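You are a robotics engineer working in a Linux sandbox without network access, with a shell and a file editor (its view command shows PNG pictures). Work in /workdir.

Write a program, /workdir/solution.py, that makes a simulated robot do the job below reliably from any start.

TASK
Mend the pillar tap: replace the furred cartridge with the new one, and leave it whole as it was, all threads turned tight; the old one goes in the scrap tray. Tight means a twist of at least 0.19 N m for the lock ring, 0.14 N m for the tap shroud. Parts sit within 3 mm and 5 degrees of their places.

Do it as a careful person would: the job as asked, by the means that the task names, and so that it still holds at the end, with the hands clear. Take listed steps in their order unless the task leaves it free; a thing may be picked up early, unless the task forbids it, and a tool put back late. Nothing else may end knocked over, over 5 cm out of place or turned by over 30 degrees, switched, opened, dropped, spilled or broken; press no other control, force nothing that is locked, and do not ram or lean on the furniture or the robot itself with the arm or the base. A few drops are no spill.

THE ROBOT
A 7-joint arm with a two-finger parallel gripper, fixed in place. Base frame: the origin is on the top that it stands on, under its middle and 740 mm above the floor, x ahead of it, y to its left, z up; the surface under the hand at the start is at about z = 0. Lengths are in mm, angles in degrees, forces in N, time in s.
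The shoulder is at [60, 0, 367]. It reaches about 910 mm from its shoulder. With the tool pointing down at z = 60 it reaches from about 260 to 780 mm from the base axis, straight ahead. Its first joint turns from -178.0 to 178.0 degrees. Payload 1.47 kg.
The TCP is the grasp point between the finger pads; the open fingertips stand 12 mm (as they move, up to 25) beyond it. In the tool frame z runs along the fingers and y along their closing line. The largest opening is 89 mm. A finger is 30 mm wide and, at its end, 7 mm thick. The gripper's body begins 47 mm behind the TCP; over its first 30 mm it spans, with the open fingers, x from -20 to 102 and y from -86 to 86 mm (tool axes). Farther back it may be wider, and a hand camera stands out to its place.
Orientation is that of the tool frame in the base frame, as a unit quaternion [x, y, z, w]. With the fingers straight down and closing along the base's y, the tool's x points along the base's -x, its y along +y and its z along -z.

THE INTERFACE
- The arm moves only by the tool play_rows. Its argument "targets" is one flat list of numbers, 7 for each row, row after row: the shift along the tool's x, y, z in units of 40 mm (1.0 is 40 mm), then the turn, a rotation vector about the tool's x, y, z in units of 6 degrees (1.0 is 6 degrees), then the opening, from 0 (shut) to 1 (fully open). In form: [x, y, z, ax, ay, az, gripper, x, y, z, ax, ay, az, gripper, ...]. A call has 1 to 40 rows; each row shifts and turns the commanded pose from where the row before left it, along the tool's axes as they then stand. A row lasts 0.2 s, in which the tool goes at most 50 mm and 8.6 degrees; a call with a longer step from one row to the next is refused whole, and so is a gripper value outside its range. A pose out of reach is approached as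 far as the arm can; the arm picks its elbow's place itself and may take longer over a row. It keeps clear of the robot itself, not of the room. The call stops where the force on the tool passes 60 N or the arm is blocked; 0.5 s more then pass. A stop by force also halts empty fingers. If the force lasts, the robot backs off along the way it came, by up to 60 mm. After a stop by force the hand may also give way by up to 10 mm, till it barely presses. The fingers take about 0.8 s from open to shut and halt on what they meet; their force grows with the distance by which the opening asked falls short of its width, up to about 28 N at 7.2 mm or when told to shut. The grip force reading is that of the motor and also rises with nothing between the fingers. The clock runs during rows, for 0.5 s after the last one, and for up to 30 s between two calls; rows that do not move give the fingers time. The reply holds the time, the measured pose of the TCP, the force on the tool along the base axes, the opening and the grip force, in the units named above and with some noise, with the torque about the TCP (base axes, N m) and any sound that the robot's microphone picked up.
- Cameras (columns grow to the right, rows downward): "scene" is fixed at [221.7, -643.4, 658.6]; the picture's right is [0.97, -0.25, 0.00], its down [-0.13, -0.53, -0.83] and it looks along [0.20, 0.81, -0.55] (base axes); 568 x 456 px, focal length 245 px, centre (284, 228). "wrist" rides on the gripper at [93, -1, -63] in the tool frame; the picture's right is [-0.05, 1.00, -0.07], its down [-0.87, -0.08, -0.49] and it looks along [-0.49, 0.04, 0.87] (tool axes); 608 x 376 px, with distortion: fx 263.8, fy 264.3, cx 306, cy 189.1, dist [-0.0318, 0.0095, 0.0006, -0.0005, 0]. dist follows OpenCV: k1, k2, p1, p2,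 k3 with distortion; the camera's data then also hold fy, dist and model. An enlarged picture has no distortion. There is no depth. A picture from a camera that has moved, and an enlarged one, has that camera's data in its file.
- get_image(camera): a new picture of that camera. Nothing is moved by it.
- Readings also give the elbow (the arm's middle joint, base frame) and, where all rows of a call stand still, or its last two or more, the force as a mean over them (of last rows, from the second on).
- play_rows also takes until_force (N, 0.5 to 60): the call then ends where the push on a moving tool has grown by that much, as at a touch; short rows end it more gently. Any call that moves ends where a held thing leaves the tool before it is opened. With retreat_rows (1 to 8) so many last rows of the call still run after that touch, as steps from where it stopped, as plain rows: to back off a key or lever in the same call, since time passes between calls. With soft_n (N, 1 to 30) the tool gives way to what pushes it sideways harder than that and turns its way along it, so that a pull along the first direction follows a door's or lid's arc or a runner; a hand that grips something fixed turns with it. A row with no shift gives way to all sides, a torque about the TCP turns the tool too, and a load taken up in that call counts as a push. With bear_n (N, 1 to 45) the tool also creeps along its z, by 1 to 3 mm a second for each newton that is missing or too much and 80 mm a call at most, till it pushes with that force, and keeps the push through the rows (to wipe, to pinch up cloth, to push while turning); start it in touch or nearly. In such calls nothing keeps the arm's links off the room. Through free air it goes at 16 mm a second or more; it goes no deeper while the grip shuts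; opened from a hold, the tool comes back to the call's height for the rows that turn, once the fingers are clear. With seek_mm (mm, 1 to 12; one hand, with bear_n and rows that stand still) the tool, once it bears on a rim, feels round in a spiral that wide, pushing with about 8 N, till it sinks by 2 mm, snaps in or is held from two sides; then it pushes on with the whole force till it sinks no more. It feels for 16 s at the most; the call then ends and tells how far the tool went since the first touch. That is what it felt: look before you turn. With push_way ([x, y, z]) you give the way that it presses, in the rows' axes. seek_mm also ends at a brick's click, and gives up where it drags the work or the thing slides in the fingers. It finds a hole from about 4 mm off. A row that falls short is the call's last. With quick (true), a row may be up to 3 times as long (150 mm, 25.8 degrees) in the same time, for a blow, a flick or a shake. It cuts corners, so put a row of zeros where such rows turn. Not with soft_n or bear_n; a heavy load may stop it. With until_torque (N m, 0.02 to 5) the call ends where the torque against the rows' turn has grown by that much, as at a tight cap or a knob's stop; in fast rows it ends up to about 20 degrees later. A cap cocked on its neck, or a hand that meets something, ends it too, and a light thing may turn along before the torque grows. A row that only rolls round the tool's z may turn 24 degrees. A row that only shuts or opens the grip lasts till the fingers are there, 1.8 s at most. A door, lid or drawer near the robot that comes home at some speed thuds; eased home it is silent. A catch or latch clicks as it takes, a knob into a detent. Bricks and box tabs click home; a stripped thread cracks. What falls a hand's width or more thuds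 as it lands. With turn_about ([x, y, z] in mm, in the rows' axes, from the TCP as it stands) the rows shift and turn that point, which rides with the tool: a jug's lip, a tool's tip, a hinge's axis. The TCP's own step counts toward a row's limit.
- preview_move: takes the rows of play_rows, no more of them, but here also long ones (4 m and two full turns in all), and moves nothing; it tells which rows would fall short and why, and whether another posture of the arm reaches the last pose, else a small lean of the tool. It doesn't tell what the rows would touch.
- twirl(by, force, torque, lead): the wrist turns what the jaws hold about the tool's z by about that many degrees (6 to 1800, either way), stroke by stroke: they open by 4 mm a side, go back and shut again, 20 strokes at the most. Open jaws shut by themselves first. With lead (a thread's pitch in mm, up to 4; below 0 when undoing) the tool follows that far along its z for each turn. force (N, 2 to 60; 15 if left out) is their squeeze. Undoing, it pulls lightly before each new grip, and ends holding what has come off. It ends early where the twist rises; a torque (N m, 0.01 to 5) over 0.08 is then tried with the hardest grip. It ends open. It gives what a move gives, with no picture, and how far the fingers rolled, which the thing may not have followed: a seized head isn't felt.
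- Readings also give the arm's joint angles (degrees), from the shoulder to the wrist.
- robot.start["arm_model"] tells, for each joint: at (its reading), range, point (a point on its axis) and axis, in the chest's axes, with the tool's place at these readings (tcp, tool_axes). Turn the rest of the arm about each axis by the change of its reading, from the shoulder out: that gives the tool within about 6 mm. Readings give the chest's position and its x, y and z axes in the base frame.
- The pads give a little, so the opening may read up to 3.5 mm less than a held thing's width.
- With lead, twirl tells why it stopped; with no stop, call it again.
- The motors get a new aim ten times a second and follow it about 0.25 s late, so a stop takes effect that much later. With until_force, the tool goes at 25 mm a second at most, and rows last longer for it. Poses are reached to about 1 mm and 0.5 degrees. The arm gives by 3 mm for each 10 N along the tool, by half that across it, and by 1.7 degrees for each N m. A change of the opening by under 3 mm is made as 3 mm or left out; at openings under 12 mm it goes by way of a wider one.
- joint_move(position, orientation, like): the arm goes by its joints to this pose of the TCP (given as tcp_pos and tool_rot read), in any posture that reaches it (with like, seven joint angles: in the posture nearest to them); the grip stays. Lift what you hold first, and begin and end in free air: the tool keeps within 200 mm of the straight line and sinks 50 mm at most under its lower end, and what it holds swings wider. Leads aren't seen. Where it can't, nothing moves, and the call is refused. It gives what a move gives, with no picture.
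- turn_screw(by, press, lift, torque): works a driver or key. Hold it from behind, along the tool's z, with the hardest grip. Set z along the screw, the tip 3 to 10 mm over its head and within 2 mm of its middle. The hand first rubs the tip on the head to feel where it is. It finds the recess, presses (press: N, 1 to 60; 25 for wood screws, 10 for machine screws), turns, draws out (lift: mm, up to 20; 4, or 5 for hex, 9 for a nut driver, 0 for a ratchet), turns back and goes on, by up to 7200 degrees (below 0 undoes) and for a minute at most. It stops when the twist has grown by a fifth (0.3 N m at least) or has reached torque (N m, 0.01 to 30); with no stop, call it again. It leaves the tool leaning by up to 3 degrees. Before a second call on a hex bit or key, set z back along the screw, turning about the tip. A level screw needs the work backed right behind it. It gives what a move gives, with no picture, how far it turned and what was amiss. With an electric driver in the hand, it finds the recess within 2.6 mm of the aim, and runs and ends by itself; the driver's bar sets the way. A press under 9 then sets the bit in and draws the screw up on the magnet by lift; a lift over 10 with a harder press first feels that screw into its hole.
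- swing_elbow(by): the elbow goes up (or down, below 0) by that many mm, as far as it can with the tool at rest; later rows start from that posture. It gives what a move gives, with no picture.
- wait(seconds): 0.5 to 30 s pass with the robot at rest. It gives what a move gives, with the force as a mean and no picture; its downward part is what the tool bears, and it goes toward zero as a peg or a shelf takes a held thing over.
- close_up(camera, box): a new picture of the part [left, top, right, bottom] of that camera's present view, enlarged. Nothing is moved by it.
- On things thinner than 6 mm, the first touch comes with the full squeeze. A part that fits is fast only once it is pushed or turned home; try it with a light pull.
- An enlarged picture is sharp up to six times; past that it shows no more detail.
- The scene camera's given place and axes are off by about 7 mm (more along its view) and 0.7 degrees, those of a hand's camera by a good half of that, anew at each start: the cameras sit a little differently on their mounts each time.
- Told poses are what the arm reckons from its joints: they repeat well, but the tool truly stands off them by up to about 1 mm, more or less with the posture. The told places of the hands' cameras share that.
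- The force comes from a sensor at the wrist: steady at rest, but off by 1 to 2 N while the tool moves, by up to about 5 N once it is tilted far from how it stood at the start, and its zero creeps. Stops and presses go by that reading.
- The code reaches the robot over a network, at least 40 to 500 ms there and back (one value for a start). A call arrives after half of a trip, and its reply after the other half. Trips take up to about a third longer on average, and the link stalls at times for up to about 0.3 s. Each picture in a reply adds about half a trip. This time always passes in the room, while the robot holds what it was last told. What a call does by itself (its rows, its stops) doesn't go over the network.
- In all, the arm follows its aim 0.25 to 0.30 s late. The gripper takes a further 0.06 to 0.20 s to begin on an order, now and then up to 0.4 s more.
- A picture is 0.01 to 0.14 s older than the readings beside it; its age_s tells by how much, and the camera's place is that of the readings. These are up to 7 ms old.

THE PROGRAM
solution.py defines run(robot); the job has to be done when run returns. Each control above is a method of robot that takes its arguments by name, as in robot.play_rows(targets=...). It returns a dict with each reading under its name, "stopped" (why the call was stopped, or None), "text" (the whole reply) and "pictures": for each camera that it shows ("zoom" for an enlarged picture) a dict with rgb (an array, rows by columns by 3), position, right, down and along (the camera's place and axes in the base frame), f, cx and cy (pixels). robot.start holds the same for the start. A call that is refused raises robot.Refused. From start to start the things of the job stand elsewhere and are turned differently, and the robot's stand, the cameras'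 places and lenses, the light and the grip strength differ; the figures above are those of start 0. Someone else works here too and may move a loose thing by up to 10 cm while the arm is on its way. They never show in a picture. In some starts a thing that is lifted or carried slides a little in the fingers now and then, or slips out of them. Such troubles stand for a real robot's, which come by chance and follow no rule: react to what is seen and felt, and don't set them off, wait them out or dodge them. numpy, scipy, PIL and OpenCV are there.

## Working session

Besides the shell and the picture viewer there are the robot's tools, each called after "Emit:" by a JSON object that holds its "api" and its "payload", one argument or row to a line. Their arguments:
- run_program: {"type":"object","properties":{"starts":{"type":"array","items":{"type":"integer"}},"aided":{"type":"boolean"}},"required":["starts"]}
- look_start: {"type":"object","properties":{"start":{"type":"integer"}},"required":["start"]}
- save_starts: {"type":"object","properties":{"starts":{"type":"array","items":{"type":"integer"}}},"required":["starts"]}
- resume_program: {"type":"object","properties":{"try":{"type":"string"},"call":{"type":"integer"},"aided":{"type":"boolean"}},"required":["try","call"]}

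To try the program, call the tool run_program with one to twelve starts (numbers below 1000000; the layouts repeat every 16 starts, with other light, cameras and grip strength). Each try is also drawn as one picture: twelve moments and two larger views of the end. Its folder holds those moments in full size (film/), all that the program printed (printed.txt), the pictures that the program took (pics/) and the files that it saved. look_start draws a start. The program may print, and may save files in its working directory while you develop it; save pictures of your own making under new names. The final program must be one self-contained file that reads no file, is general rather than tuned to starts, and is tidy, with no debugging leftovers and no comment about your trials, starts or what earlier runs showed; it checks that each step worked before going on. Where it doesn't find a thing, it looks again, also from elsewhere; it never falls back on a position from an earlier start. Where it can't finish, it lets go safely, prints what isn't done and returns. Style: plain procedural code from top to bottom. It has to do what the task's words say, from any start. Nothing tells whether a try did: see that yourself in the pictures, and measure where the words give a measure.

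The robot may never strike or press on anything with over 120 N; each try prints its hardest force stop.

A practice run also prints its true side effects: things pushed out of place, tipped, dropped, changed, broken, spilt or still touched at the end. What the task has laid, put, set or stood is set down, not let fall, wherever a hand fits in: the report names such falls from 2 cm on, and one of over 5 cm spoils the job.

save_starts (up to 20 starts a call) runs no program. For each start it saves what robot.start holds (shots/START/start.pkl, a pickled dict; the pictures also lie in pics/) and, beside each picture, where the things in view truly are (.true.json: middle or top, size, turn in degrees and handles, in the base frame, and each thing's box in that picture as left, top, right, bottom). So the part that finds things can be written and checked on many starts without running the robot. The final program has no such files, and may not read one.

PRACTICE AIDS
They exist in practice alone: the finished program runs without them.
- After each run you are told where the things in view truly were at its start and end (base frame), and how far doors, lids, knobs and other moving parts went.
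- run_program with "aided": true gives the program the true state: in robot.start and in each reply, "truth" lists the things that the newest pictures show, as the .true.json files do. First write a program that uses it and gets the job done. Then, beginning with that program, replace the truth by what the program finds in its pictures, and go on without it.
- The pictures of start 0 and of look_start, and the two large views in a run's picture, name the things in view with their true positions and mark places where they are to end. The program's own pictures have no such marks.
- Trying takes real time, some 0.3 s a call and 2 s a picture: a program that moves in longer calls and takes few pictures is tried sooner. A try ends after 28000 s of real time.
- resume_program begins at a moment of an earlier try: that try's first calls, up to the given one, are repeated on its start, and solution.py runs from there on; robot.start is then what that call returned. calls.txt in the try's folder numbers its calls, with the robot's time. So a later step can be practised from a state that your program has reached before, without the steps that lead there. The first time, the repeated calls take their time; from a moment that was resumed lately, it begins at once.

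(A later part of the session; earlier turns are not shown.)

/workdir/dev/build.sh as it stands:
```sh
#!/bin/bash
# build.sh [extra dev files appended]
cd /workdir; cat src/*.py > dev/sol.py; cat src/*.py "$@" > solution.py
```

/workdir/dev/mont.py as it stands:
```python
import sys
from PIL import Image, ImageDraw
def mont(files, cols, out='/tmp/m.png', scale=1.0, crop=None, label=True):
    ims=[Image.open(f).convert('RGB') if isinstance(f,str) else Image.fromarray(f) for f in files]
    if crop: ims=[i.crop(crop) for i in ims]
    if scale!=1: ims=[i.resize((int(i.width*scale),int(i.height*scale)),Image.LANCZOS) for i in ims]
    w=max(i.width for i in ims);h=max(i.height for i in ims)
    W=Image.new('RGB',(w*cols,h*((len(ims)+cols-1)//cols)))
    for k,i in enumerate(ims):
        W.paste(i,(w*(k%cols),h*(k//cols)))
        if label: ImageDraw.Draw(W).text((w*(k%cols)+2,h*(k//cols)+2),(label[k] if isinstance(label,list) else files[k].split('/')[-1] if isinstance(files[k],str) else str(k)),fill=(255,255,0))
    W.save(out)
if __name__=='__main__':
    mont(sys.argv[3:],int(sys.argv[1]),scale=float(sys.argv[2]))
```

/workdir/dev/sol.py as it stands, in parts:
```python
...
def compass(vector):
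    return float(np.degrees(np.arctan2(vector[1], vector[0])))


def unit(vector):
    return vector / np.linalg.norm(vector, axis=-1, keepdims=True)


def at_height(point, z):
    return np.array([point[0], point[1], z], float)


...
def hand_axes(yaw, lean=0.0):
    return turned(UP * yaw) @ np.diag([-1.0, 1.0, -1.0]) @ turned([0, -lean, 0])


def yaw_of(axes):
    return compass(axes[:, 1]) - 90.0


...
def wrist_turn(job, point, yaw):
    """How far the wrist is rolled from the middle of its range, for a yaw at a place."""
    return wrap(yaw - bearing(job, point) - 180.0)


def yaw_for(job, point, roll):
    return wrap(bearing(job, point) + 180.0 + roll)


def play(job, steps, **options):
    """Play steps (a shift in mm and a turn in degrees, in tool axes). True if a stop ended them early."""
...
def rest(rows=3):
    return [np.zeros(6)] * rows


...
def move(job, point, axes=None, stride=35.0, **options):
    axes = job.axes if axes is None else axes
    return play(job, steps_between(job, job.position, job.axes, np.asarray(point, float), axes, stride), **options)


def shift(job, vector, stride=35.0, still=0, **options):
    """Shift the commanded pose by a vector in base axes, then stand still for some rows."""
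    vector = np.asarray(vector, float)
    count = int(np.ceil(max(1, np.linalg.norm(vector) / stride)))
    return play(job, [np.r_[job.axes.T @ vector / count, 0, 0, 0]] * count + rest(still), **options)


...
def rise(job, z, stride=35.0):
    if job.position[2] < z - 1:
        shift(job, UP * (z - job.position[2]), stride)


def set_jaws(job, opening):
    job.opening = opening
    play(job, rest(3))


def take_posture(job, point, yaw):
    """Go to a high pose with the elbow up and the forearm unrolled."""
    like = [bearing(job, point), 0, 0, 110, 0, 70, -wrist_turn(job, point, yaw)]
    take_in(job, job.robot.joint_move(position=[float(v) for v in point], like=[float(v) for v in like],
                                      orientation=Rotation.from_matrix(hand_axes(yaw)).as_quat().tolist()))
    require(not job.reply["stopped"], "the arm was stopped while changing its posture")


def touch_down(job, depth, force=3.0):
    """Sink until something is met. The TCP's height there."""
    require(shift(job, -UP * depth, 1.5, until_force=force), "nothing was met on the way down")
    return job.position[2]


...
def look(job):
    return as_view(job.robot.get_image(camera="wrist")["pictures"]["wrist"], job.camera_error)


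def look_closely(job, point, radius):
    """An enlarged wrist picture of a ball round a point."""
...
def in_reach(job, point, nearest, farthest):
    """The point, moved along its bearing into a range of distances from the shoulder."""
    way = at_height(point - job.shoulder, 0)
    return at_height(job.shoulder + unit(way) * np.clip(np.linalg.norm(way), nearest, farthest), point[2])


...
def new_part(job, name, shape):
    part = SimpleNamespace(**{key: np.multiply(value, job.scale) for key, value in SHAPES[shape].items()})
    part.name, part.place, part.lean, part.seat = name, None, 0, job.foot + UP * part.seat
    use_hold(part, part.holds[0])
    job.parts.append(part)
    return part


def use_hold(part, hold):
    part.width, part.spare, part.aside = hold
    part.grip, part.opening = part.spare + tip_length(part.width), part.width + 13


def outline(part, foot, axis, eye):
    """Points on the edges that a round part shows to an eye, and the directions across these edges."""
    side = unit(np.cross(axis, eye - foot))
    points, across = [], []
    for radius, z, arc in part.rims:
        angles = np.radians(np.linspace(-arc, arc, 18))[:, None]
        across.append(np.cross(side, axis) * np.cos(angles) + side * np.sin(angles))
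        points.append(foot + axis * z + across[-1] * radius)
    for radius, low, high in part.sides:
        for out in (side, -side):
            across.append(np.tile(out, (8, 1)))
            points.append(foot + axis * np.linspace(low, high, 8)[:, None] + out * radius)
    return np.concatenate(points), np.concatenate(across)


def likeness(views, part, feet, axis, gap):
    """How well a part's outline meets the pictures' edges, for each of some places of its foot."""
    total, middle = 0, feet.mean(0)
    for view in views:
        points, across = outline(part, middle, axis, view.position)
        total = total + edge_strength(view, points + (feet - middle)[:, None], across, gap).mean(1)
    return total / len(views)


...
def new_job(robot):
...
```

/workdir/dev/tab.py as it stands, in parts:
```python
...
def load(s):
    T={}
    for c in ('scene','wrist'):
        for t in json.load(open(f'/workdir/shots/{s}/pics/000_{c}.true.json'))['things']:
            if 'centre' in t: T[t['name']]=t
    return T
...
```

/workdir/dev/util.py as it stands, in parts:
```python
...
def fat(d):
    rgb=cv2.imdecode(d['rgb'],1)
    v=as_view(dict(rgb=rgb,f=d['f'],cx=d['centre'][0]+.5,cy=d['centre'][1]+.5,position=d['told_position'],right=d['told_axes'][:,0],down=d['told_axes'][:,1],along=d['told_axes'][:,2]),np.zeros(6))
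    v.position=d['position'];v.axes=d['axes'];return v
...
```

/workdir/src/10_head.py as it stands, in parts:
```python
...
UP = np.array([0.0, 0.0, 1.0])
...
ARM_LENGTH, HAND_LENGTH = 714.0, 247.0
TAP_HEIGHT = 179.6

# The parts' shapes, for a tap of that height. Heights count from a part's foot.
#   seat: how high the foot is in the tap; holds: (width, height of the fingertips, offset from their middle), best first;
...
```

```bash
cd /workdir; tail -14 runs/025_start0/log.txt | cut -c1-230; echo; tail -5 runs/025_start7/log.txt | cut -c1-260; echo; grep -h "FIT\|HELD" runs/025_start{4,5,11,12,7}/log.txt; tail -3 runs/025_start4/log.txt | cut -c1-200; grep "tap shroud" runs/025_start4/log.txt | tail -5 | cut -c1-260
```

```text
#52 83 take_off_head>take_hold>arrive p [468.9, 88.8, 175.2] y80.0 F [-0.2, 0.1, 0.3] T 0.0 w 60.1   | 
#53 85 take_off_head>take_hold p [468.8, 88.7, 175.4] y80.0 F [-0.2, 0.2, 0.3] T 0.0 w 60.1   | 
#54 87 take_off_head>take_hold>grasp>grasp>set_jaws p [468.8, 88.7, 175.4] y80.0 F [-0.2, 0.2, 0.5] T 0.0 w 47.2   | 
#55 88 take_off_head>pull_out>ease>shift p [468.8, 88.7, 175.4] y80.0 F [2.1, 0.7, -4.8] T 0.0 w 47.2   | 
#56 90 take_off_head>pull_out>ease>shift p [468.8, 88.7, 175.4] y80.0 F [3.8, -0.5, -11.6] T 0.04 w 47.2   | 
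#57 91 take_off_head>pull_out>ease>shift p [469.9, 89.6, 182.5] y80.0 F [-0.9, -0.7, -0.7] T 0.0 w 47.2 pop  | tap head [467, 73, 169] y-10 t0 in(17,-0,14)
#58 93 take_off_head>pull_out>ease>shift p [469.7, 89.1, 185.0] y80.0 F [-0.1, -0.0, -1.0] T -0.01 w 47.2   | tap head [466, 72, 172] y-10 t0 in(17,1,13)
#59 94 take_off_head>pull_out>ease>shift p [469.6, 88.8, 187.6] y80.0 F [0.0, 0.1, -1.0] T 0.0 w 47.2   | tap head [466, 72, 175] y-10 t0 in(17,1,13)
#60 96 take_off_head>pull_out>ease>shift p [469.6, 88.8, 190.2] y80.0 F [0.0, -0.0, -1.2] T -0.01 w 47.2   | tap head [466, 72, 177] y-10 t0 in(17,1,13)
#61 97 take_off_head>pull_out>ease>shift p [469.2, 88.6, 193.1] y80.0 F [-0.1, 0.0, -1.1] T -0.01 w 47.2   | tap head [466, 72, 180] y-10 t0 in(17,0,13)
#62 99 take_off_head>pull_out>ease>shift p [469.6, 88.8, 195.5] y80.0 F [0.0, 0.2, -1.0] T 0.01 w 47.2   | tap head [466, 72, 182] y-10 t0 in(17,1,14)
#63 100 take_off_head>pull_out>ease>shift p [469.4, 88.8, 197.6] y80.0 F [-0.1, -0.1, -1.0] T 0.0 w 47.2   | tap head [466, 72, 185] y-10 t0 in(17,0,13)
#64 102 park>set_down>travel>rise>shift p [469.7, 88.9, 235.4] y80.0 F [0.1, 0.1, 0.3] T 0.01 w 43.5   | tap head [467, 72, 164] y-4 t0
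#65 102 park>set_down>travel>move p [469.0, 85.1, 235.1] y79.1 F [-0.1, 0.0, 0.3] T -0.01 w 0.0  stopped in row 1: the held thing left the tool; the commanded pose is  | 

#248 531 push_in>pick_up>pick_up>arrive p [347.2, 103.0, 102.2] y80.0 F [0.0, 0.6, 0.4] T 0.03 w 28.0   | 
#249 533 push_in>pick_up>pick_up>arrive p [347.3, 103.4, 62.7] y79.9 F [-0.1, 0.8, 0.3] T 0.02 w 28.0   | 
#250 534 push_in>pick_up>pick_up>arrive p [347.3, 103.1, 56.7] y79.9 F [0.0, 0.8, 0.5] T 0.03 w 28.0   | 
#251 536 push_in>pick_up>pick_up>grasp>grasp>set_jaws p [347.3, 103.1, 56.7] y79.9 F [-0.1, 0.7, 0.4] T 0.02 w 15.5   | 
#252 538 push_in>pick_up>pick_up>rise>shift p [346.9, 103.6, 86.9] y79.9 F [-0.2, 0.8, 0.4] T 0.02 w 0.0  stopped in row 2: the held thing left the tool; the commanded pose is  | new cartridge [330, 104, 30] y37 t7 in(2,16,57)

FIT new cartridge [ 69.9 598.2  -1.9] -> [ 70.2 598.7  -1.9] score 0.59 true [70.0, 599.0, 31.0] -175.0 0
FIT new cartridge [ 35.9 468.2  -1.9] -> [ 35.6 469.1  -1.9] score 0.71 true [36.0, 470.0, 31.0] -131.0 0
HELD new cartridge [ 0.74 13.75  3.5 ]
FIT lock ring [195.9 488.2  -1.9] -> [196.7 488.6  -1.9] score 0.83 true [197.0, 489.0, 7.0] 144.0 0
HELD lock ring [0.79 0.   2.  ]
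FIT shroud [-34.1 538.2  -1.9] -> [-33.4 537.5  -1.9] score 0.52 true [-34.0, 538.0, 15.0] -111.0 0
FIT new cartridge [332.  349.7  -8.8] -> [332.9 347.3  -8.8] score 0.71 true [333.0, 347.0, 24.0] 176.0 0
FIT new cartridge [490.   79.7  -8.8] -> [490.7  79.6  -8.8] score 0.68 true [490.0, 79.0, 24.0] 175.0 0
HELD new cartridge [ 0.7  11.25 -7.5 ]
FIT lock ring [410.  429.7  -8.8] -> [410.2 429.9  -8.8] score 0.66 true [411.0, 429.0, -1.0] 27.0 0
HELD lock ring [0.73 1.5  1.5 ]
FIT shroud [520.  169.7  -8.8] -> [519.3 168.9  -8.8] score 0.42 true [519.0, 168.0, 8.0] -14.0 0
HELD shroud [0.54 0.25 1.  ]
FIT head [400.  139.7  -8.8] -> [400.3 139.7  -8.8] score 0.56 true [401.0, 121.0, 9.0] 2.0 0
HELD head [0.57 1.   0.  ]
FIT new cartridge [613.8 -55.7  -1.4] -> [615.7 -55.   -1.4] score 0.72 true [615.0, -55.0, 33.0] 151.0 0
HELD new cartridge [0.72 0.5  0.  ]
FIT lock ring [351.8 -69.7  -1.4] -> [352.3 -69.4  -1.4] score 0.72 true [351.0, -69.0, 7.0] 15.0 0
HELD lock ring [0.78 0.5  1.5 ]
FIT shroud [ 361.8 -169.7   -1.4] -> [ 362.5 -169.7   -1.4] score 0.45 true [362.0, -170.0, 16.0] -67.0 0
HELD shroud [0.58 0.75 1.5 ]
FIT head [ 451.8 -229.7   -1.4] -> [ 452.  -231.    -1.4] score 0.56 true [439.0, -245.0, 17.0] -41.0 0
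HELD head [0.56 0.75 0.  ]
FIT new cartridge [783.3 215.   -0.5] -> [784.2 215.9  -0.5] score 0.77 true [784.0, 215.0, 31.0] -107.0 0
FIT new cartridge [419.3 275.   -0.5] -> [419.6 274.6  -0.5] score 0.77 true [419.0, 274.0, 31.0] -76.0 0
HELD new cartridge [ 0.75 10.   -8.  ]
FIT lock ring [349.3 205.   -0.5] -> [349.5 204.9  -0.5] score 0.74 true [349.0, 204.0, 7.0] 149.0 0
HELD lock ring [0.77 1.5  0.5 ]
FIT shroud [369.3 115.   -0.5] -> [369.5 115.2  -0.5] score 0.47 true [369.0, 115.0, 16.0] -107.0 0
HELD shroud [0.58 1.   0.5 ]
FIT head [529.3  25.   -0.5] -> [529.9  25.7  -0.5] score 0.59 true [546.0, 29.0, 16.0] 103.0 0
HELD head [0.62 0.5  0.  ]
FIT new cartridge [390.   43.9  -2.1] -> [391.7  43.9  -2.1] score 0.73 true [391.0, 44.0, 29.0] 56.0 0
FIT new cartridge [348.  103.9  -2.1] -> [347.2 103.6  -2.1] score 0.74 true [347.0, 103.0, 29.0] 35.0 0
#383 692 screw_on>pick_up>arrive p [-33.5, 537.4, 33.1] y139.9 F [-0.2, 0.3, 0.4] T -0.01 w 58.8   | 
#384 693 screw_on>pick_up>arrive p [-33.4, 537.3, 27.1] y139.9 F [-0.3, 0.2, 0.3] T -0.01 w 58.8   | 
#385 695 screw_on>pick_up>grasp>grasp>set_jaws p [-33.5, 537.4, 27.1] y139.9 F [-0.2, 0.2, 0.3] T -0.01 w 0.0   | 
#120 205 park>set_down>arrive p [-35.2, 538.3, 55.0] y139.8 F [-0.2, -0.1, -0.2] T -0.01 w 45.1   | tap shroud [-35, 538, 41] y-111 t1 in(0,0,14)
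#121 206 park>set_down>arrive p [-34.3, 538.7, 48.7] y140.3 F [-0.2, 0.1, -0.2] T -0.01 w 45.1   | tap shroud [-34, 539, 35] y-111 t0 in(0,-0,14)
#122 210 park>set_down>touch_down>shift p [-34.2, 538.5, 29.0] y140.3 F [-0.3, -0.4, 0.7] T -0.01 w 45.1  stopped in row 15: the force on the tool changed by as much as was ask | tap shroud [-34, 538, 15] y-111 t0 in(0,0,14)
#381 690 screw_on>pick_up>arrive p [-33.4, 537.8, 77.6] y139.9 F [-0.2, 0.3, 0.1] T -0.01 w 58.8   | tap shroud [7, 513, 15] y-109 t0
#382 691 screw_on>pick_up>arrive p [-33.4, 538.1, 72.5] y139.9 F [-0.3, 0.2, 0.5] T -0.01 w 58.8   | tap shroud [48, 487, 15] y-107 t0
```

```bash
cd /workdir
cat > dev/d2.py <<'E'


def run(robot):
    job = new_job(robot)
    def true():
        T = job.reply['truth']; T = T['things'] if isinstance(T, dict) else T
        t = [t for t in T if t['name'] == 'new cartridge']
        return t[0] if t else None
    t = true(); c = np.array(t['centre']); z0 = t['foot_top_z'][0]; job.foot = c; job.scale = job.lever = 1
    rise(job, 430); lookout = in_reach(job, at_height(job.position, 430), 310, 310)
    take_posture(job, lookout, yaw_for(job, lookout, 90))
    tap = np.array([x for x in robot.start['truth'] if x['name'] == 'tap shroud'][0]['centre'])
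    for k in range(8):
        c = np.array(t['centre']); A = hand_axes(compass(tap - c))
        if t['tilt'] > 30 or abs(wrist_turn(job, c, yaw_of(A))) > 160: break
        job.opening = 30
        move(job, at_height(c, z0 + 235), A, 45); look(job)
        move(job, at_height(c, z0 + 110), A, 45); play(job, rest(8)); t = true() or t; c = np.array(t['centre'])
        move(job, at_height(c, z0 + 110), A, 45)
        move(job, at_height(c, z0 + 61), A, 25); set_jaws(job, 0)
        try:
            rise(job, z0 + 235, 25)
            shift(job, unit(at_height(job.shoulder - c, 0)) * 50, 25); shift(job, unit(at_height(job.shoulder - c, 0)) * -50, 25)
            move(job, at_height(c, z0 + 76), A, 25); t = true()
            print('in z %.0f t%d;' % (job.position[2] - t['foot_top_z'][0] - 61, t['tilt']), end=' ')
            touch_down(job, 20)
        except RuntimeError as e:
            print('SLIP', k, str(e)[20:40], job.position[2] - z0, end=' '); job.opening = 30; play(job, rest(8)); look_closely(job, c, 200); play(job, rest(1)); t = true(); print(t and (np.array(t['centre']) - c, t['tilt']), end=' ')
            if not t: break
        set_jaws(job, 30); rise(job, z0 + 235, 45); t = true() or t
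E
dev/build.sh dev/d2.py dev/log.py
```

```text
(no output)
```

Emit:
{"api": "run_program", "payload": {
  "starts": [0,16,32,2,18,3,6,22,13,29,45,35],
  "aided": true
}}

```text
start 0: the program ran to its end; ended at 206 s after 114 calls; force stops 0; side effects: none; picture: runs/026_start0/film.png
truly, at the start (base frame, mm): new cartridge middle [614.0, 179.0, 32.0], turned -95.0 degrees; tap shroud middle [468.0, 89.0, 128.0], turned 137.0 degrees; tap head middle [465.0, 72.0, 162.0], turned -10.0 degrees; scrap tray top [652.0, 56.0, 4.0], turned 122.0 degrees; shampoo flask middle [277.0, -57.0, 60.0], turned -4.0 degrees; scrap tray middle [652.0, 56.0, 11.0], turned 122.0 degrees
truly, at the end (base frame, mm): new cartridge middle [613.0, 181.0, 32.0], turned -93.0 degrees; tap shroud middle [468.0, 89.0, 128.0], turned 137.0 degrees; tap head middle [465.0, 72.0, 162.0], turned -10.0 degrees; scrap tray top [652.0, 56.0, 4.0], turned 122.0 degrees; leaflet middle [571.0, 366.0, 132.0], turned -8.0 degrees; scrap tray middle [652.0, 56.0, 11.0], turned 122.0 degrees
in z -0 t2; in z 0 t1; in z 0 t0; in z -0 t2; in z 0 t1; in z 2 t0; in z -0 t0; in z -1 t2; foot [614. 179.  32.] scale 1.000 lever 1.0

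start 16: the program ran to its end; ended at 180 s after 114 calls; force stops 0; side effects: none; picture: runs/026_start16/film.png
truly, at the start (base frame, mm): new cartridge middle [614.0, 179.0, 32.0], turned -95.0 degrees; tap shroud middle [468.0, 89.0, 128.0], turned 137.0 degrees; tap head middle [465.0, 72.0, 162.0], turned -10.0 degrees; scrap tray top [652.0, 56.0, 4.0], turned 122.0 degrees; leaflet middle [571.0, 366.0, 132.0], turned -8.0 degrees; hand wash flask middle [182.0, 321.0, 60.0], turned 38.0 degrees; shampoo flask middle [277.0, -57.0, 60.0], turned -4.0 degrees
truly, at the end (base frame, mm): new cartridge middle [616.0, 180.0, 32.0], turned -93.0 degrees; tap shroud middle [468.0, 89.0, 128.0], turned 137.0 degrees; tap head middle [465.0, 72.0, 162.0], turned -10.0 degrees; scrap tray top [652.0, 56.0, 4.0], turned 122.0 degrees; leaflet middle [571.0, 366.0, 132.0], turned -8.0 degrees; scrap tray middle [652.0, 56.0, 11.0], turned 122.0 degrees
in z -0 t1; in z 2 t1; in z -0 t1; in z 2 t2; in z 0 t1; in z 1 t1; in z 0 t1; in z 0 t0; foot [614. 179.  32.] scale 1.000 lever 1.0

start 32: the program ran to its end; ended at 180 s after 114 calls; force stops 0; side effects: none; picture: runs/026_start32/film.png
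truly, at the start (base frame, mm): new cartridge middle [614.0, 179.0, 32.0], turned -95.0 degrees; tap shroud middle [468.0, 89.0, 128.0], turned 137.0 degrees; tap head middle [465.0, 72.0, 162.0], turned -10.0 degrees; scrap tray top [652.0, 56.0, 4.0], turned 122.0 degrees; shampoo flask middle [277.0, -57.0, 60.0], turned -4.0 degrees
truly, at the end (base frame, mm): new cartridge middle [618.0, 184.0, 32.0], turned -93.0 degrees; tap shroud middle [468.0, 89.0, 128.0], turned 137.0 degrees; tap head middle [465.0, 72.0, 162.0], turned -10.0 degrees; scrap tray top [652.0, 56.0, 4.0], turned 122.0 degrees; leaflet middle [571.0, 366.0, 132.0], turned -8.0 degrees; scrap tray middle [652.0, 56.0, 11.0], turned 122.0 degrees
in z -1 t0; in z 1 t0; in z -0 t0; in z 1 t1; in z 1 t0; in z -0 t0; in z -0 t0; in z 1 t1; foot [614. 179.  32.] scale 1.000 lever 1.0

start 2: the program ran to its end; ended at 175 s after 114 calls; force stops 0; side effects: none; picture: runs/026_start2/film.png
truly, at the start (base frame, mm): new cartridge middle [431.0, -306.0, 23.0], turned -110.0 degrees; tap shroud middle [297.0, -276.0, 119.0], turned -43.0 degrees; tap head middle [285.0, -289.0, 155.0], turned -43.0 degrees; scrap tray top [355.0, -423.0, -6.0], turned 124.0 degrees; leaflet middle [483.0, -51.0, 117.0], turned -48.0 degrees; hand wash flask middle [184.0, 66.0, 50.0], turned -11.0 degrees
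truly, at the end (base frame, mm): new cartridge middle [432.0, -312.0, 23.0], turned -114.0 degrees; tap shroud middle [297.0, -276.0, 119.0], turned -43.0 degrees; tap head middle [285.0, -289.0, 155.0], turned -43.0 degrees; scrap tray top [355.0, -423.0, -6.0], turned 124.0 degrees; scrap tray middle [355.0, -423.0, 2.0], turned 124.0 degrees; leaflet middle [483.0, -51.0, 117.0], turned -48.0 degrees
in z 1 t1; in z 1 t0; in z 0 t0; in z 0 t0; in z -1 t1; in z -1 t1; in z -0 t1; in z 16 t3; foot [ 431. -306.   23.] scale 1.000 lever 1.0

start 18: the program ran to its end; ended at 171 s after 114 calls; force stops 0; side effects: none; picture: runs/026_start18/film.png
truly, at the start (base frame, mm): new cartridge middle [431.0, -306.0, 23.0], turned -110.0 degrees; tap shroud middle [297.0, -276.0, 119.0], turned -43.0 degrees; tap head middle [285.0, -289.0, 155.0], turned -43.0 degrees; scrap tray top [355.0, -423.0, -6.0], turned 124.0 degrees; leaflet middle [483.0, -51.0, 117.0], turned -48.0 degrees; scrap tray middle [355.0, -423.0, 2.0], turned 124.0 degrees
truly, at the end (base frame, mm): new cartridge middle [436.0, -301.0, 23.0], turned -111.0 degrees; tap shroud middle [297.0, -276.0, 119.0], turned -43.0 degrees; tap head middle [285.0, -289.0, 155.0], turned -43.0 degrees; scrap tray top [355.0, -423.0, -6.0], turned 124.0 degrees; scrap tray middle [355.0, -423.0, 2.0], turned 124.0 degrees; leaflet middle [483.0, -51.0, 117.0], turned -48.0 degrees
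in z -0 t0; in z -0 t0; in z -0 t1; in z -0 t0; in z -0 t1; in z -0 t1; in z -1 t0; in z -0 t1; foot [ 431. -306.   23.] scale 1.000 lever 1.0

start 3: the program ran to its end; ended at 189 s after 114 calls; force stops 0; side effects: none; picture: runs/026_start3/film.png
truly, at the start (base frame, mm): new cartridge middle [657.0, 156.0, 31.0], turned -118.0 degrees; tap shroud middle [503.0, 98.0, 122.0], turned 159.0 degrees; tap head middle [502.0, 81.0, 155.0], turned -2.0 degrees; scrap tray top [787.0, 95.0, 4.0], turned 15.0 degrees; hand wash flask middle [285.0, 300.0, 60.0], turned 33.0 degrees; leaflet middle [604.0, 345.0, 124.0], turned -15.0 degrees
truly, at the end (base frame, mm): new cartridge middle [660.0, 161.0, 31.0], turned -119.0 degrees; tap shroud middle [503.0, 98.0, 122.0], turned 159.0 degrees; tap head middle [502.0, 81.0, 155.0], turned -2.0 degrees; scrap tray top [787.0, 95.0, 4.0], turned 15.0 degrees; leaflet middle [604.0, 345.0, 124.0], turned -15.0 degrees; scrap tray middle [787.0, 95.0, 11.0], turned 15.0 degrees; shampoo flask middle [382.0, -117.0, 60.0], turned -18.0 degrees; hand wash flask middle [285.0, 300.0, 60.0], turned 33.0 degrees
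in z 0 t1; in z 1 t2; in z 1 t1; in z 1 t1; in z 0 t1; in z 0 t1; in z 0 t2; in z 0 t1; foot [657. 156.  31.] scale 1.000 lever 1.0

start 6: the program ran to its end; ended at 215 s after 114 calls; force stops 0; side effects: none; picture: runs/026_start6/film.png
truly, at the start (base frame, mm): new cartridge middle [592.0, 31.0, 28.0], turned 161.0 degrees; tap shroud middle [419.0, 78.0, 124.0], turned 162.0 degrees; tap head middle [418.0, 60.0, 158.0], turned -4.0 degrees; scrap tray top [656.0, -21.0, -1.0], turned 84.0 degrees; leaflet middle [539.0, 291.0, 132.0], turned -18.0 degrees
truly, at the end (base frame, mm): new cartridge middle [594.0, 31.0, 28.0], turned 161.0 degrees; tap shroud middle [419.0, 78.0, 124.0], turned 162.0 degrees; tap head middle [418.0, 60.0, 158.0], turned -4.0 degrees; scrap tray top [656.0, -21.0, -1.0], turned 84.0 degrees; scrap tray middle [656.0, -21.0, 7.0], turned 84.0 degrees; leaflet middle [539.0, 291.0, 132.0], turned -18.0 degrees; shampoo flask middle [255.0, -156.0, 56.0], turned -7.0 degrees
in z 0 t1; in z 0 t1; in z -0 t1; in z 1 t1; in z 0 t1; in z -0 t0; in z 1 t1; in z 0 t1; foot [592.  31.  28.] scale 1.000 lever 1.0

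start 22: the program ran to its end; ended at 173 s after 113 calls; force stops 0; side effects: none; picture: runs/026_start22/film.png
truly, at the start (base frame, mm): new cartridge middle [592.0, 31.0, 28.0], turned 161.0 degrees; tap shroud middle [419.0, 78.0, 124.0], turned 162.0 degrees; tap head middle [418.0, 60.0, 158.0], turned -4.0 degrees; scrap tray top [656.0, -21.0, -1.0], turned 84.0 degrees; leaflet middle [539.0, 291.0, 132.0], turned -18.0 degrees; scrap tray middle [656.0, -21.0, 7.0], turned 84.0 degrees; shampoo flask middle [255.0, -156.0, 56.0], turned -7.0 degrees
truly, at the end (base frame, mm): new cartridge middle [569.0, -32.0, 6.0], turned 159.0 degrees; tap shroud middle [419.0, 78.0, 124.0], turned 162.0 degrees; tap head middle [418.0, 60.0, 158.0], turned -4.0 degrees; scrap tray top [656.0, -21.0, -1.0], turned 84.0 degrees; scrap tray middle [656.0, -21.0, 7.0], turned 84.0 degrees; leaflet middle [539.0, 291.0, 132.0], turned -18.0 degrees; shampoo flask middle [255.0, -156.0, 56.0], turned -7.0 degrees
in z 1 t1; in z 0 t0; in z -0 t1; in z 1 t1; in z 3 t0; in z 0 t0; in z 2 t0; SLIP 7  stopped in row 5: t 163.2 (array([-26., -64., -22.]), 90) foot [592.  31.  28.] scale 1.000 lever 1.0

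start 13: the program ran to its end; ended at 175 s after 114 calls; force stops 0; side effects: none; picture: runs/026_start13/film.png
truly, at the start (base frame, mm): new cartridge middle [645.0, 12.0, 23.0], turned -178.0 degrees; tap shroud middle [461.0, 9.0, 114.0], turned -10.0 degrees; tap head middle [458.0, -8.0, 148.0], turned -10.0 degrees; scrap tray top [688.0, -108.0, -4.0], turned 90.0 degrees; shampoo flask middle [259.0, -211.0, 52.0], turned -79.0 degrees
truly, at the end (base frame, mm): new cartridge middle [651.0, 23.0, 23.0], turned -179.0 degrees; tap shroud middle [461.0, 9.0, 114.0], turned -10.0 degrees; tap head middle [458.0, -8.0, 148.0], turned -10.0 degrees; scrap tray top [688.0, -108.0, -4.0], turned 90.0 degrees; scrap tray middle [688.0, -108.0, 4.0], turned 90.0 degrees; leaflet middle [596.0, 246.0, 118.0], turned -7.0 degrees
in z 0 t0; in z 1 t1; in z 0 t0; in z 0 t0; in z -0 t0; in z 0 t0; in z 0 t0; in z 2 t0; foot [645.  12.  23.] scale 1.000 lever 1.0

start 29: the program ran to its end; ended at 188 s after 98 calls; force stops 0; side effects: none; picture: runs/026_start29/film.png
truly, at the start (base frame, mm): new cartridge middle [645.0, 12.0, 23.0], turned -178.0 degrees; tap shroud middle [461.0, 9.0, 114.0], turned -10.0 degrees; tap head middle [458.0, -8.0, 148.0], turned -10.0 degrees; scrap tray top [688.0, -108.0, -4.0], turned 90.0 degrees; leaflet middle [596.0, 246.0, 118.0], turned -7.0 degrees; hand wash flask middle [275.0, 231.0, 52.0], turned 3.0 degrees
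truly, at the end (base frame, mm): new cartridge middle [680.0, -1.0, 2.0], turned -110.0 degrees; tap shroud middle [461.0, 9.0, 114.0], turned -10.0 degrees; tap head middle [458.0, -8.0, 148.0], turned -10.0 degrees; scrap tray top [688.0, -108.0, -4.0], turned 90.0 degrees; scrap tray middle [688.0, -108.0, 4.0], turned 90.0 degrees; leaflet middle [596.0, 246.0, 118.0], turned -7.0 degrees
in z 1 t1; in z -0 t1; in z -0 t0; in z 0 t0; in z -0 t2; in z -0 t0; SLIP 6  stopped in row 7: t 234.7 (array([ 35., -12., -21.]), 90) foot [645.  12.  23.] scale 1.000 lever 1.0

start 45: the program ran to its end; ended at 175 s after 114 calls; force stops 0; side effects: none; picture: runs/026_start45/film.png
truly, at the start (base frame, mm): new cartridge middle [645.0, 12.0, 23.0], turned -178.0 degrees; tap shroud middle [461.0, 9.0, 114.0], turned -10.0 degrees; tap head middle [458.0, -8.0, 148.0], turned -10.0 degrees; scrap tray top [688.0, -108.0, -4.0], turned 90.0 degrees; hand wash flask middle [275.0, 231.0, 52.0], turned 3.0 degrees; leaflet middle [596.0, 246.0, 118.0], turned -7.0 degrees
truly, at the end (base frame, mm): new cartridge middle [648.0, 9.0, 23.0], turned -179.0 degrees; tap shroud middle [461.0, 9.0, 114.0], turned -10.0 degrees; tap head middle [458.0, -8.0, 148.0], turned -10.0 degrees; scrap tray top [688.0, -108.0, -4.0], turned 90.0 degrees; scrap tray middle [688.0, -108.0, 4.0], turned 90.0 degrees; leaflet middle [596.0, 246.0, 118.0], turned -7.0 degrees
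in z -0 t1; in z 1 t1; in z 0 t0; in z 1 t0; in z 0 t0; in z 1 t0; in z -0 t0; in z -0 t0; foot [645.  12.  23.] scale 1.000 lever 1.0

start 35: the program ran to its end; ended at 202 s after 114 calls; force stops 0; side effects: none; picture: runs/026_start35/film.png
truly, at the start (base frame, mm): new cartridge middle [657.0, 156.0, 31.0], turned -118.0 degrees; tap shroud middle [503.0, 98.0, 122.0], turned 159.0 degrees; tap head middle [502.0, 81.0, 155.0], turned -2.0 degrees; scrap tray top [787.0, 95.0, 4.0], turned 15.0 degrees; shampoo flask middle [382.0, -117.0, 60.0], turned -18.0 degrees
truly, at the end (base frame, mm): new cartridge middle [664.0, 162.0, 31.0], turned -120.0 degrees; tap shroud middle [503.0, 98.0, 122.0], turned 159.0 degrees; tap head middle [502.0, 81.0, 155.0], turned -2.0 degrees; scrap tray top [787.0, 95.0, 4.0], turned 15.0 degrees; leaflet middle [604.0, 345.0, 124.0], turned -15.0 degrees; scrap tray middle [787.0, 95.0, 11.0], turned 15.0 degrees; shampoo flask middle [382.0, -117.0, 60.0], turned -18.0 degrees; hand wash flask middle [285.0, 300.0, 60.0], turned 33.0 degrees
in z 0 t1; in z 1 t0; in z 1 t0; in z -0 t0; in z 0 t0; in z -1 t1; in z -0 t0; in z 0 t0; foot [657. 156.  31.] scale 1.000 lever 1.0
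```

```bash
cd /workdir
python - <<'E'
p='src/10_head.py'; s=open(p).read()
a=s.index("# The parts' shapes"); b=s.index("PITCH =")
s=s[:a]+s[b:]+'''
# The parts' shapes in a tap of TAP_HEIGHT. Heights count from a part's foot.
#   seat: how high the foot sits in the tap; body: cylinders (radius, from, to); marks: circles (radius, height);
#   holds: (width, height of the fingertips, offset from their middle), best first.
SHAPES = {
    "head": dict(seat=145.4, body=[(23.6, 0, 31), (22.42, 31, 33.2)], marks=[(8.0, 34.2), (20, 0)], holds=[(47.2, 5, 0)]),
    "shroud": dict(seat=111.5, body=[(23.05, 0, 31), (22, 31, 33)], marks=[(9.0, 33), (19.5, 0)], holds=[(46.1, 5, 0)]),
    "lock ring": dict(seat=121.0, body=[(18.6, 0, 16)], marks=[(8.5, 16), (15, 0)], holds=[(36.8, 2.5, 0)]),
    "cartridge": dict(seat=101.0, body=[(9.5, 0, 10), (10.5, 10, 30), (8.0, 30, 46), (3.8, 46, 64)], marks=[],
                      holds=[(16, 34.5, 0), (7.6, 51, 0), (7.6, 51, 7), (7.6, 51, -7)]),
}
'''
s=s.replace("TAP_HEIGHT = 179.6\n\n","TAP_HEIGHT = 179.6\n")
open(p,'w').write(s)
p='src/70_parts.py'; s=open(p).read()
a=s.index("def outline"); b=s.index("def likeness")
s=s[:a]+'''def outline(part, foot, axis, eye):
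    """Points on the edges that a round part shows to an eye, and the directions across these edges as it sees them."""
    side = unit(np.cross(axis, eye - foot))
    points, along = [], []
    for radius, z in [(radius, z) for radius, *ends in part.body for z in ends] + list(part.marks):
        angles = np.linspace(0, 2 * np.pi, int(8 + radius), endpoint=False)[:, None]
        out = np.cross(side, axis) * np.cos(angles) + side * np.sin(angles)
        points.append(foot + axis * z + out * radius)
        along.append(np.cross(axis, out))
    for radius, low, high in part.body:
        for out in (side, -side):
            points.append(foot + axis * np.arange(low + 2, high - 1, 4)[:, None] + out * radius)
            along.append(np.tile(axis, (len(points[-1]), 1)))
    points, along = np.concatenate(points), np.concatenate(along)
    sight = unit(eye - points)
    path = (points - foot)[:, None] + sight[:, None] * np.geomspace(1, 60, 14)[:, None]
    height, distance = path @ axis, np.linalg.norm(np.cross(path, axis), axis=-1)
    hidden = np.any([(distance < radius - 0.2) & (height > low) & (height < high) for radius, low, high in part.body], (0, 2))
    return points[~hidden], unit(np.cross(along, sight))[~hidden]


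'''+s[b:]
s=s.replace("    use_hold(part, part.holds[0])\n    job.parts","    part.radius, part.height = part.body[:, 0].max(), part.body[-1, 2]\n    use_hold(part, part.holds[0])\n    job.parts")
open(p,'w').write(s)
E
dev/build.sh; cat > dev/shape.py <<'E'
from util import *
import sol
name=sys.argv[1]
D=[]
for fn in glob.glob('runs/02[45]_*/fit*.pkl'):
    d=pickle.load(open(fn,'rb'))
    if name in d['name']: D.append(([fat(v) for v in d['views']],d['place'],d['scale'],d['foot']))
H=[]
for fn in glob.glob('runs/025_*/hand*.pkl'):
    d=pickle.load(open(fn,'rb'))
    if name in d['name']: H.append((fat(d['view']),d))
def mk(s,foot): return new_part(SimpleNamespace(scale=s,foot=foot,parts=[]),name,name)
def total():
    t=[likeness(v,mk(s,f),p[None],UP,.5)[0] for v,p,s,f in D]; h=[]
    for v,d in H:
        p=mk(d['scale'],d['foot']); O=np.mgrid[-1:1.1:.33,-1:1.1:.33,0:1].reshape(3,-1).T
        h.append(likeness([v],p,d['position']+(O+[0,0,p.grip])@d['axes'].T,UP,.5).max())
    return np.mean(t)+np.mean(h)
S=sol.SHAPES[name]
def setp(x):
    n=len(S['body']); zs=[0]+list(x[n:2*n])
    S['body']=[(x[i],zs[i],zs[i+1]) for i in range(n)]
    if S['marks']: S['marks']=[(x[-2],max(x[-1],zs[-1])),S['marks'][1]]
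x=np.array([b[0] for b in S['body']]+[b[2] for b in S['body']]+(list(S['marks'][0]) if S['marks'] else []),float)
best=total(); print(best)
for it in range(3):
    for i in range(len(x)):
        for dlt in (-2,2,-1,1,-.4,.4,-.15,.15):
            y=x.copy(); y[i]+=dlt; setp(y); t=total()
            if t>best: best,x=t,y
setp(x); print(name,round(best,3),np.round(S['body'],2).tolist(),np.round(S['marks'],2).tolist())
E
for n in head shroud "lock ring" cartridge; do python dev/shape.py "$n" & done; wait; nproc
cat > dev/t.py <<'E'
from util import *
ims=[]
for fn in sorted(glob.glob('runs/025_start12/fit*.pkl'))[1:]+sorted(glob.glob('runs/025_start5/fit*.pkl'))[3:4]+sorted(glob.glob('runs/025_start12/hand*.pkl'))+sorted(glob.glob('runs/025_start4/hand*.pkl'))[:1]:
    d=pickle.load(open(fn,'rb')); v=fat(d['views'][0] if 'views' in d else d['view'])
    w=v.rgb.shape[1]; ims.append(v.rgb[:,max(0,w//2-160):w//2+160])
mont(ims,5)
E
python dev/t.py
```

```text
1.4240294
lock ring 1.522 [[18.35, 0.0, 15.25]] [[8.5, 15.25], [15.0, 0.0]]
0.99467874
head 1.154 [[22.45, 0.0, 32.6], [22.27, 32.6, 33.2]] [[8.0, 33.95], [20.0, 0.0]]
0.9343897
shroud 1.176 [[21.75, 0.0, 31.55], [21.7, 31.55, 32.0]] [[8.85, 32.7], [19.5, 0.0]]
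1.3348485
cartridge 1.387 [[9.2, 0.0, 9.65], [10.2, 9.65, 31.3], [7.5, 31.3, 46.0], [3.4, 46.0, 63.45]] []
2
```

View /tmp/m.png

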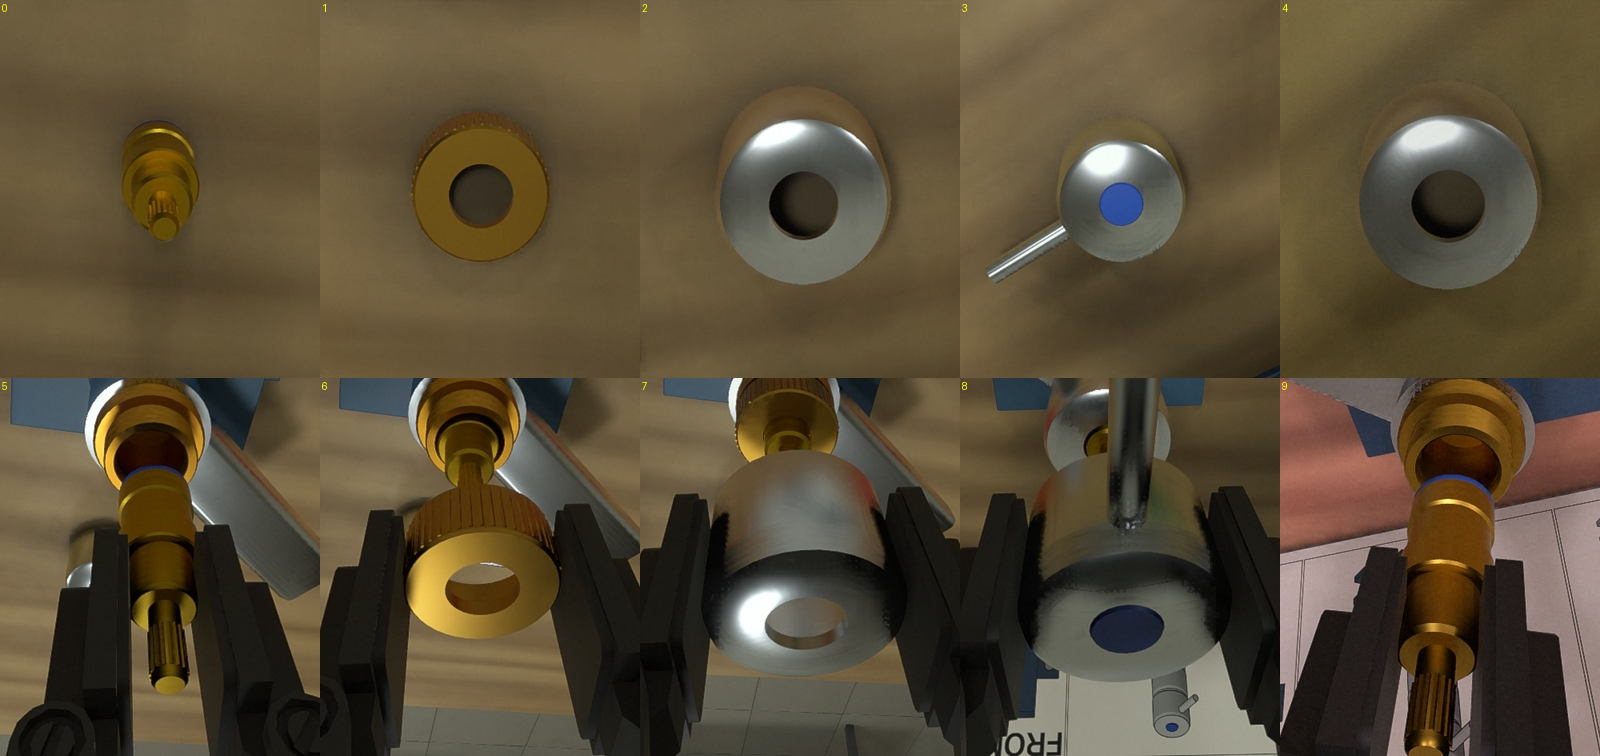

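```bash
cd /workdir && grep "screw_on>\(lower\|roll\|tight\)\|fit_head>\(lower\|ease\|touch\)" runs/025_start12/log.txt | sed 's/screw_on>//; s/the force on the tool changed by as much as was ask/force/; s/the torque grew by the amount asked.*|/torque |/' | cut -c1-190; for s in 4 5 11; do grep "tighten" runs/025_start$s/log.txt | awk '{printf "%s ", $14}'; echo; grep -c "lower_on " runs/025_start$s/log.txt; done; grep -h "unscrew>ease" runs/025_start5/log.txt | awk '{printf "%s ", $12}'
```

```text
#313 635 lower_on>touch_down>shift p [499.6, 175.0, 156.5] y-68.2 F [-0.7, -0.4, -0.3] T 0.03 w 35.9  stopped in row 33: force | new cartridge [499, 174, 129] y128 t0 in(-1,-1,27); lock ring
#314 638 lower_on p [499.0, 174.4, 149.3] y-68.2 F [-1.4, -0.6, 4.2] T 0.02 w 35.9  stopped in row 10: it sank and bears again, or is held from two sides; | lock ring [499, 175, 129] y134 t0
#315 640 lower_on>shift p [499.0, 174.3, 150.9] y-68.2 F [-0.9, -0.5, -0.1] T 0.02 w 35.9   | lock ring [499, 175, 131] y134 t0 in(1,0,20)
#316 641 lower_on>touch_down>shift p [499.6, 174.4, 149.4] y-68.2 F [-1.1, -0.2, 0.3] T 0.02 w 35.9  stopped in row 4: forcee | lock ring [499, 175, 129] y134 t0 in(1,-0,20)
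#317 646 roll_hand p [499.2, 175.0, 148.9] y111.3 F [-1.0, 1.6, 2.9] T 0.01 w 35.9   | lock ring [499, 175, 128] y-47 t0 in(-0,0,21)
#323 662 roll_hand p [499.4, 174.5, 146.3] y111.5 F [-2.8, -1.1, 5.2] T 0.05 w 35.7   | lock ring [499, 175, 128] y132 t0 in(-1,0,18)
#329 680 roll_hand p [499.4, 174.7, 146.0] y111.5 F [-1.9, -0.8, 2.7] T 0.04 w 35.7   | lock ring [499, 175, 127] y-49 t0 in(-0,0,19)
#335 697 roll_hand p [499.5, 174.4, 145.0] y111.8 F [-0.9, -1.4, 2.4] T 0.04 w 35.7   | lock ring [499, 175, 126] y130 t0 in(-1,0,19)
#341 714 roll_hand p [499.1, 174.8, 143.8] y111.6 F [-1.9, -0.5, 3.0] T 0.02 w 35.3   | lock ring [499, 175, 125] y-51 t0 in(-0,-0,19)
#347 730 roll_hand p [499.1, 174.9, 144.0] y140.4 F [-0.3, 0.2, 0.6] T -0.16 w 35.3  stopped in row 17: torque | lock ring [499, 175, 125] y157 t0 in(-0,-0,19)
#348 731 tighten>roll_hand p [499.1, 174.9, 144.0] y138.8 F [-0.4, -0.4, 0.4] T 0.22 w 35.3   | lock ring [499, 175, 125] y155 t0 in(-0,0,19)
#349 732 tighten>roll_hand p [499.1, 174.9, 144.0] y136.0 F [-0.7, 0.0, 0.2] T 0.22 w 35.3   | lock ring [499, 175, 125] y153 t0 in(-0,0,19)
#350 733 tighten>roll_hand p [499.1, 174.9, 144.0] y133.6 F [-0.5, 0.3, 0.2] T 0.23 w 35.3   | lock ring [499, 175, 125] y150 t0 in(-0,0,19)
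#351 734 tighten>roll_hand p [499.1, 174.9, 144.0] y131.1 F [-0.3, -0.5, 0.5] T 0.23 w 35.3   | lock ring [499, 175, 125] y148 t0 in(-0,0,19)
#352 736 tighten>roll_hand p [498.9, 175.2, 143.9] y129.4 F [-1.0, -0.5, 0.3] T 0.58 w 35.7   | 
#377 786 lower_on>touch_down>shift p [499.4, 175.5, 143.2] y-68.6 F [-0.5, 0.1, -0.4] T 0.03 w 44.7   | tap shroud [499, 175, 129] y-156 t0 in(-0,-1,14)
#378 787 lower_on>touch_down>shift p [499.1, 175.2, 140.7] y-68.6 F [-0.8, -0.2, 0.2] T 0.04 w 44.7  stopped in row 4: forcee | tap shroud [499, 175, 127] y-156 t0 in(-0,-0,14)
#379 792 roll_hand p [499.5, 174.6, 140.2] y111.1 F [-1.5, -2.2, 3.2] T 0.04 w 44.7   | tap shroud [499, 175, 126] y24 t0 in(-1,0,14)
#385 809 roll_hand p [499.6, 174.6, 138.7] y111.5 F [-1.1, -1.9, 3.3] T 0.04 w 44.7   | tap shroud [499, 175, 125] y-156 t0 in(-1,0,14)
#391 826 roll_hand p [499.6, 174.4, 138.1] y111.5 F [-2.4, -2.3, 5.6] T 0.05 w 44.7   | tap shroud [499, 175, 125] y24 t0 in(-1,0,13)
#397 843 roll_hand p [499.2, 174.7, 136.3] y111.1 F [-1.6, 0.2, 3.2] T 0.04 w 44.7   | tap shroud [499, 175, 124] y-157 t0 in(-0,0,12)
#403 858 roll_hand p [499.4, 175.0, 136.0] y-149.7 F [-0.8, -0.2, 0.4] T -0.11 w 44.7  stopped in row 10: torque | tap shroud [499, 175, 124] y122 t0 in(-0,-0,12)
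#404 860 tighten>roll_hand p [499.4, 174.9, 136.0] y-151.8 F [-0.1, -0.5, 0.3] T 0.17 w 44.7   | tap shroud [499, 175, 124] y120 t0 in(-0,-0,12)
#405 861 tighten>roll_hand p [499.4, 174.9, 136.0] y-154.2 F [-0.6, -0.3, 0.1] T 0.18 w 44.7   | tap shroud [499, 175, 124] y118 t0 in(-0,-0,12)
#406 862 tighten>roll_hand p [499.4, 174.9, 136.0] y-156.8 F [-1.1, 0.3, 0.0] T 0.18 w 44.7   | tap shroud [499, 175, 124] y115 t0 in(-0,-0,12)
#407 863 tighten>roll_hand p [499.3, 174.9, 136.0] y-158.7 F [-1.0, -1.0, 0.2] T 0.37 w 44.7   | tap shroud [499, 175, 124] y114 t0 in(-0,-0,12)
#432 915 fit_head>lower_on>touch_down>shift p [499.5, 175.2, 170.9] y102.0 F [-0.8, 0.0, 0.5] T 0.02 w 45.6  stopped in row 25: force | new cartridge [499, 174, 129] y128 t1 in(1,1,42); tap 
#436 924 fit_head>touch_down>shift p [499.0, 175.3, 199.8] y102.0 F [-0.9, -0.3, 0.8] T 0.01 w 0.0  stopped in row 12: force | 
#437 925 fit_head>ease>shift p [499.2, 175.4, 199.8] y102.0 F [-1.2, -0.5, 2.6] T 0.02 w 0.0   | 
#438 927 fit_head>ease>shift p [499.2, 175.4, 199.7] y102.0 F [-1.4, -0.8, 6.0] T 0.02 w 0.0   | 
#439 928 fit_head>ease>shift p [499.3, 175.4, 199.7] y102.0 F [-2.4, -1.2, 8.1] T 0.02 w 0.0   | 
#440 930 fit_head>ease>shift p [499.5, 175.2, 199.6] y102.0 F [-4.5, -0.8, 12.0] T 0.02 w 0.0   | tap head [503, 158, 158] y11 t0 in(18,0,42)
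#441 931 fit_head>ease>shift p [499.4, 175.3, 199.6] y102.0 F [-3.8, -1.8, 13.4] T 0.02 w 0.0   | 
#442 933 fit_head>ease>shift p [499.4, 175.1, 199.6] y102.0 F [-3.8, -0.9, 16.2] T 0.02 w 0.0   | 
#443 934 fit_head>ease>shift p [499.4, 175.1, 199.6] y102.0 F [-4.6, -1.2, 18.2] T 0.01 w 0.0   | 
#444 936 fit_head>ease>shift p [499.4, 175.1, 199.5] y102.0 F [-4.5, -1.3, 21.2] T 0.02 w 0.0   | 
#445 937 fit_head>ease>shift p [499.2, 175.0, 199.5] y102.0 F [-3.4, -1.1, 22.5] T 0.01 w 0.0   | 
#446 939 fit_head>ease>shift p [499.1, 175.0, 199.5] y102.0 F [-3.2, -1.3, 25.6] T 0.02 w 0.0   | 
#447 940 fit_head>ease>shift p [499.1, 175.1, 199.5] y102.0 F [-3.8, -1.6, 27.5] T 0.02 w 0.0   | 
#448 942 fit_head>ease>shift p [499.1, 175.1, 199.4] y101.9 F [-3.8, -1.9, 30.4] T 0.02 w 0.0   | 
#449 944 fit_head>ease>shift p [499.2, 174.9, 199.4] y102.0 F [-4.8, -1.1, 32.5] T 0.02 w 0.0   | 
#450 945 fit_head>ease>shift p [499.1, 174.8, 199.4] y102.0 F [-4.2, -0.9, 33.8] T 0.02 w 0.0   | 
#451 947 fit_head>ease>shift p [498.7, 174.8, 198.4] y102.0 F [-4.2, -0.9, 36.2] T 0.01 w 0.0 snap  | tap head [502, 158, 157] y11 t0 in(17,1,41)
0.16 0.17 0.18 0.17 0.47 
0
0.03 0.02 0.03 0.02 0.01 0.02 0.02 0.02 0.03 0.01 0.02 0.02 0.02 0.01 0.01 0.01 0.02 0.01 0.03 0.02 0.03 0.01 0.02 0.01 0.02 0.02 0.02 0.02 0.02 0.02 0.02 0.02 0.02 0.01 0.01 0.02 0.01 0.01 0.02 0.01 0.01 0.02 0.02 0.02 0.02 0.0 0.01 0.02 0.02 0.01 0.01 0.02 0.02 0.02 0.02 0.02 0.01 0.0 0.02 0.02 0.0 0.01 0.02 0.02 0.01 0.01 0.02 0.01 0.02 0.02 0.02 0.01 0.02 0.01 0.03 0.0 0.03 0.01 0.02 0.02 0.01 0.01 0.01 0.01 0.15 0.19 0.19 0.22 0.24 0.24 0.55 0.21 0.82 
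0
0.15 0.18 0.19 0.2 0.19 0.21 0.44 0.18 0.2 0.21 0.22 0.23 0.68 
0
-6.8] -3.6] -0.4] -0.5] -0.4] -8.3] -5.8] -7.1] -6.1] -6.8] -0.4] -0.5] -0.8] 
```

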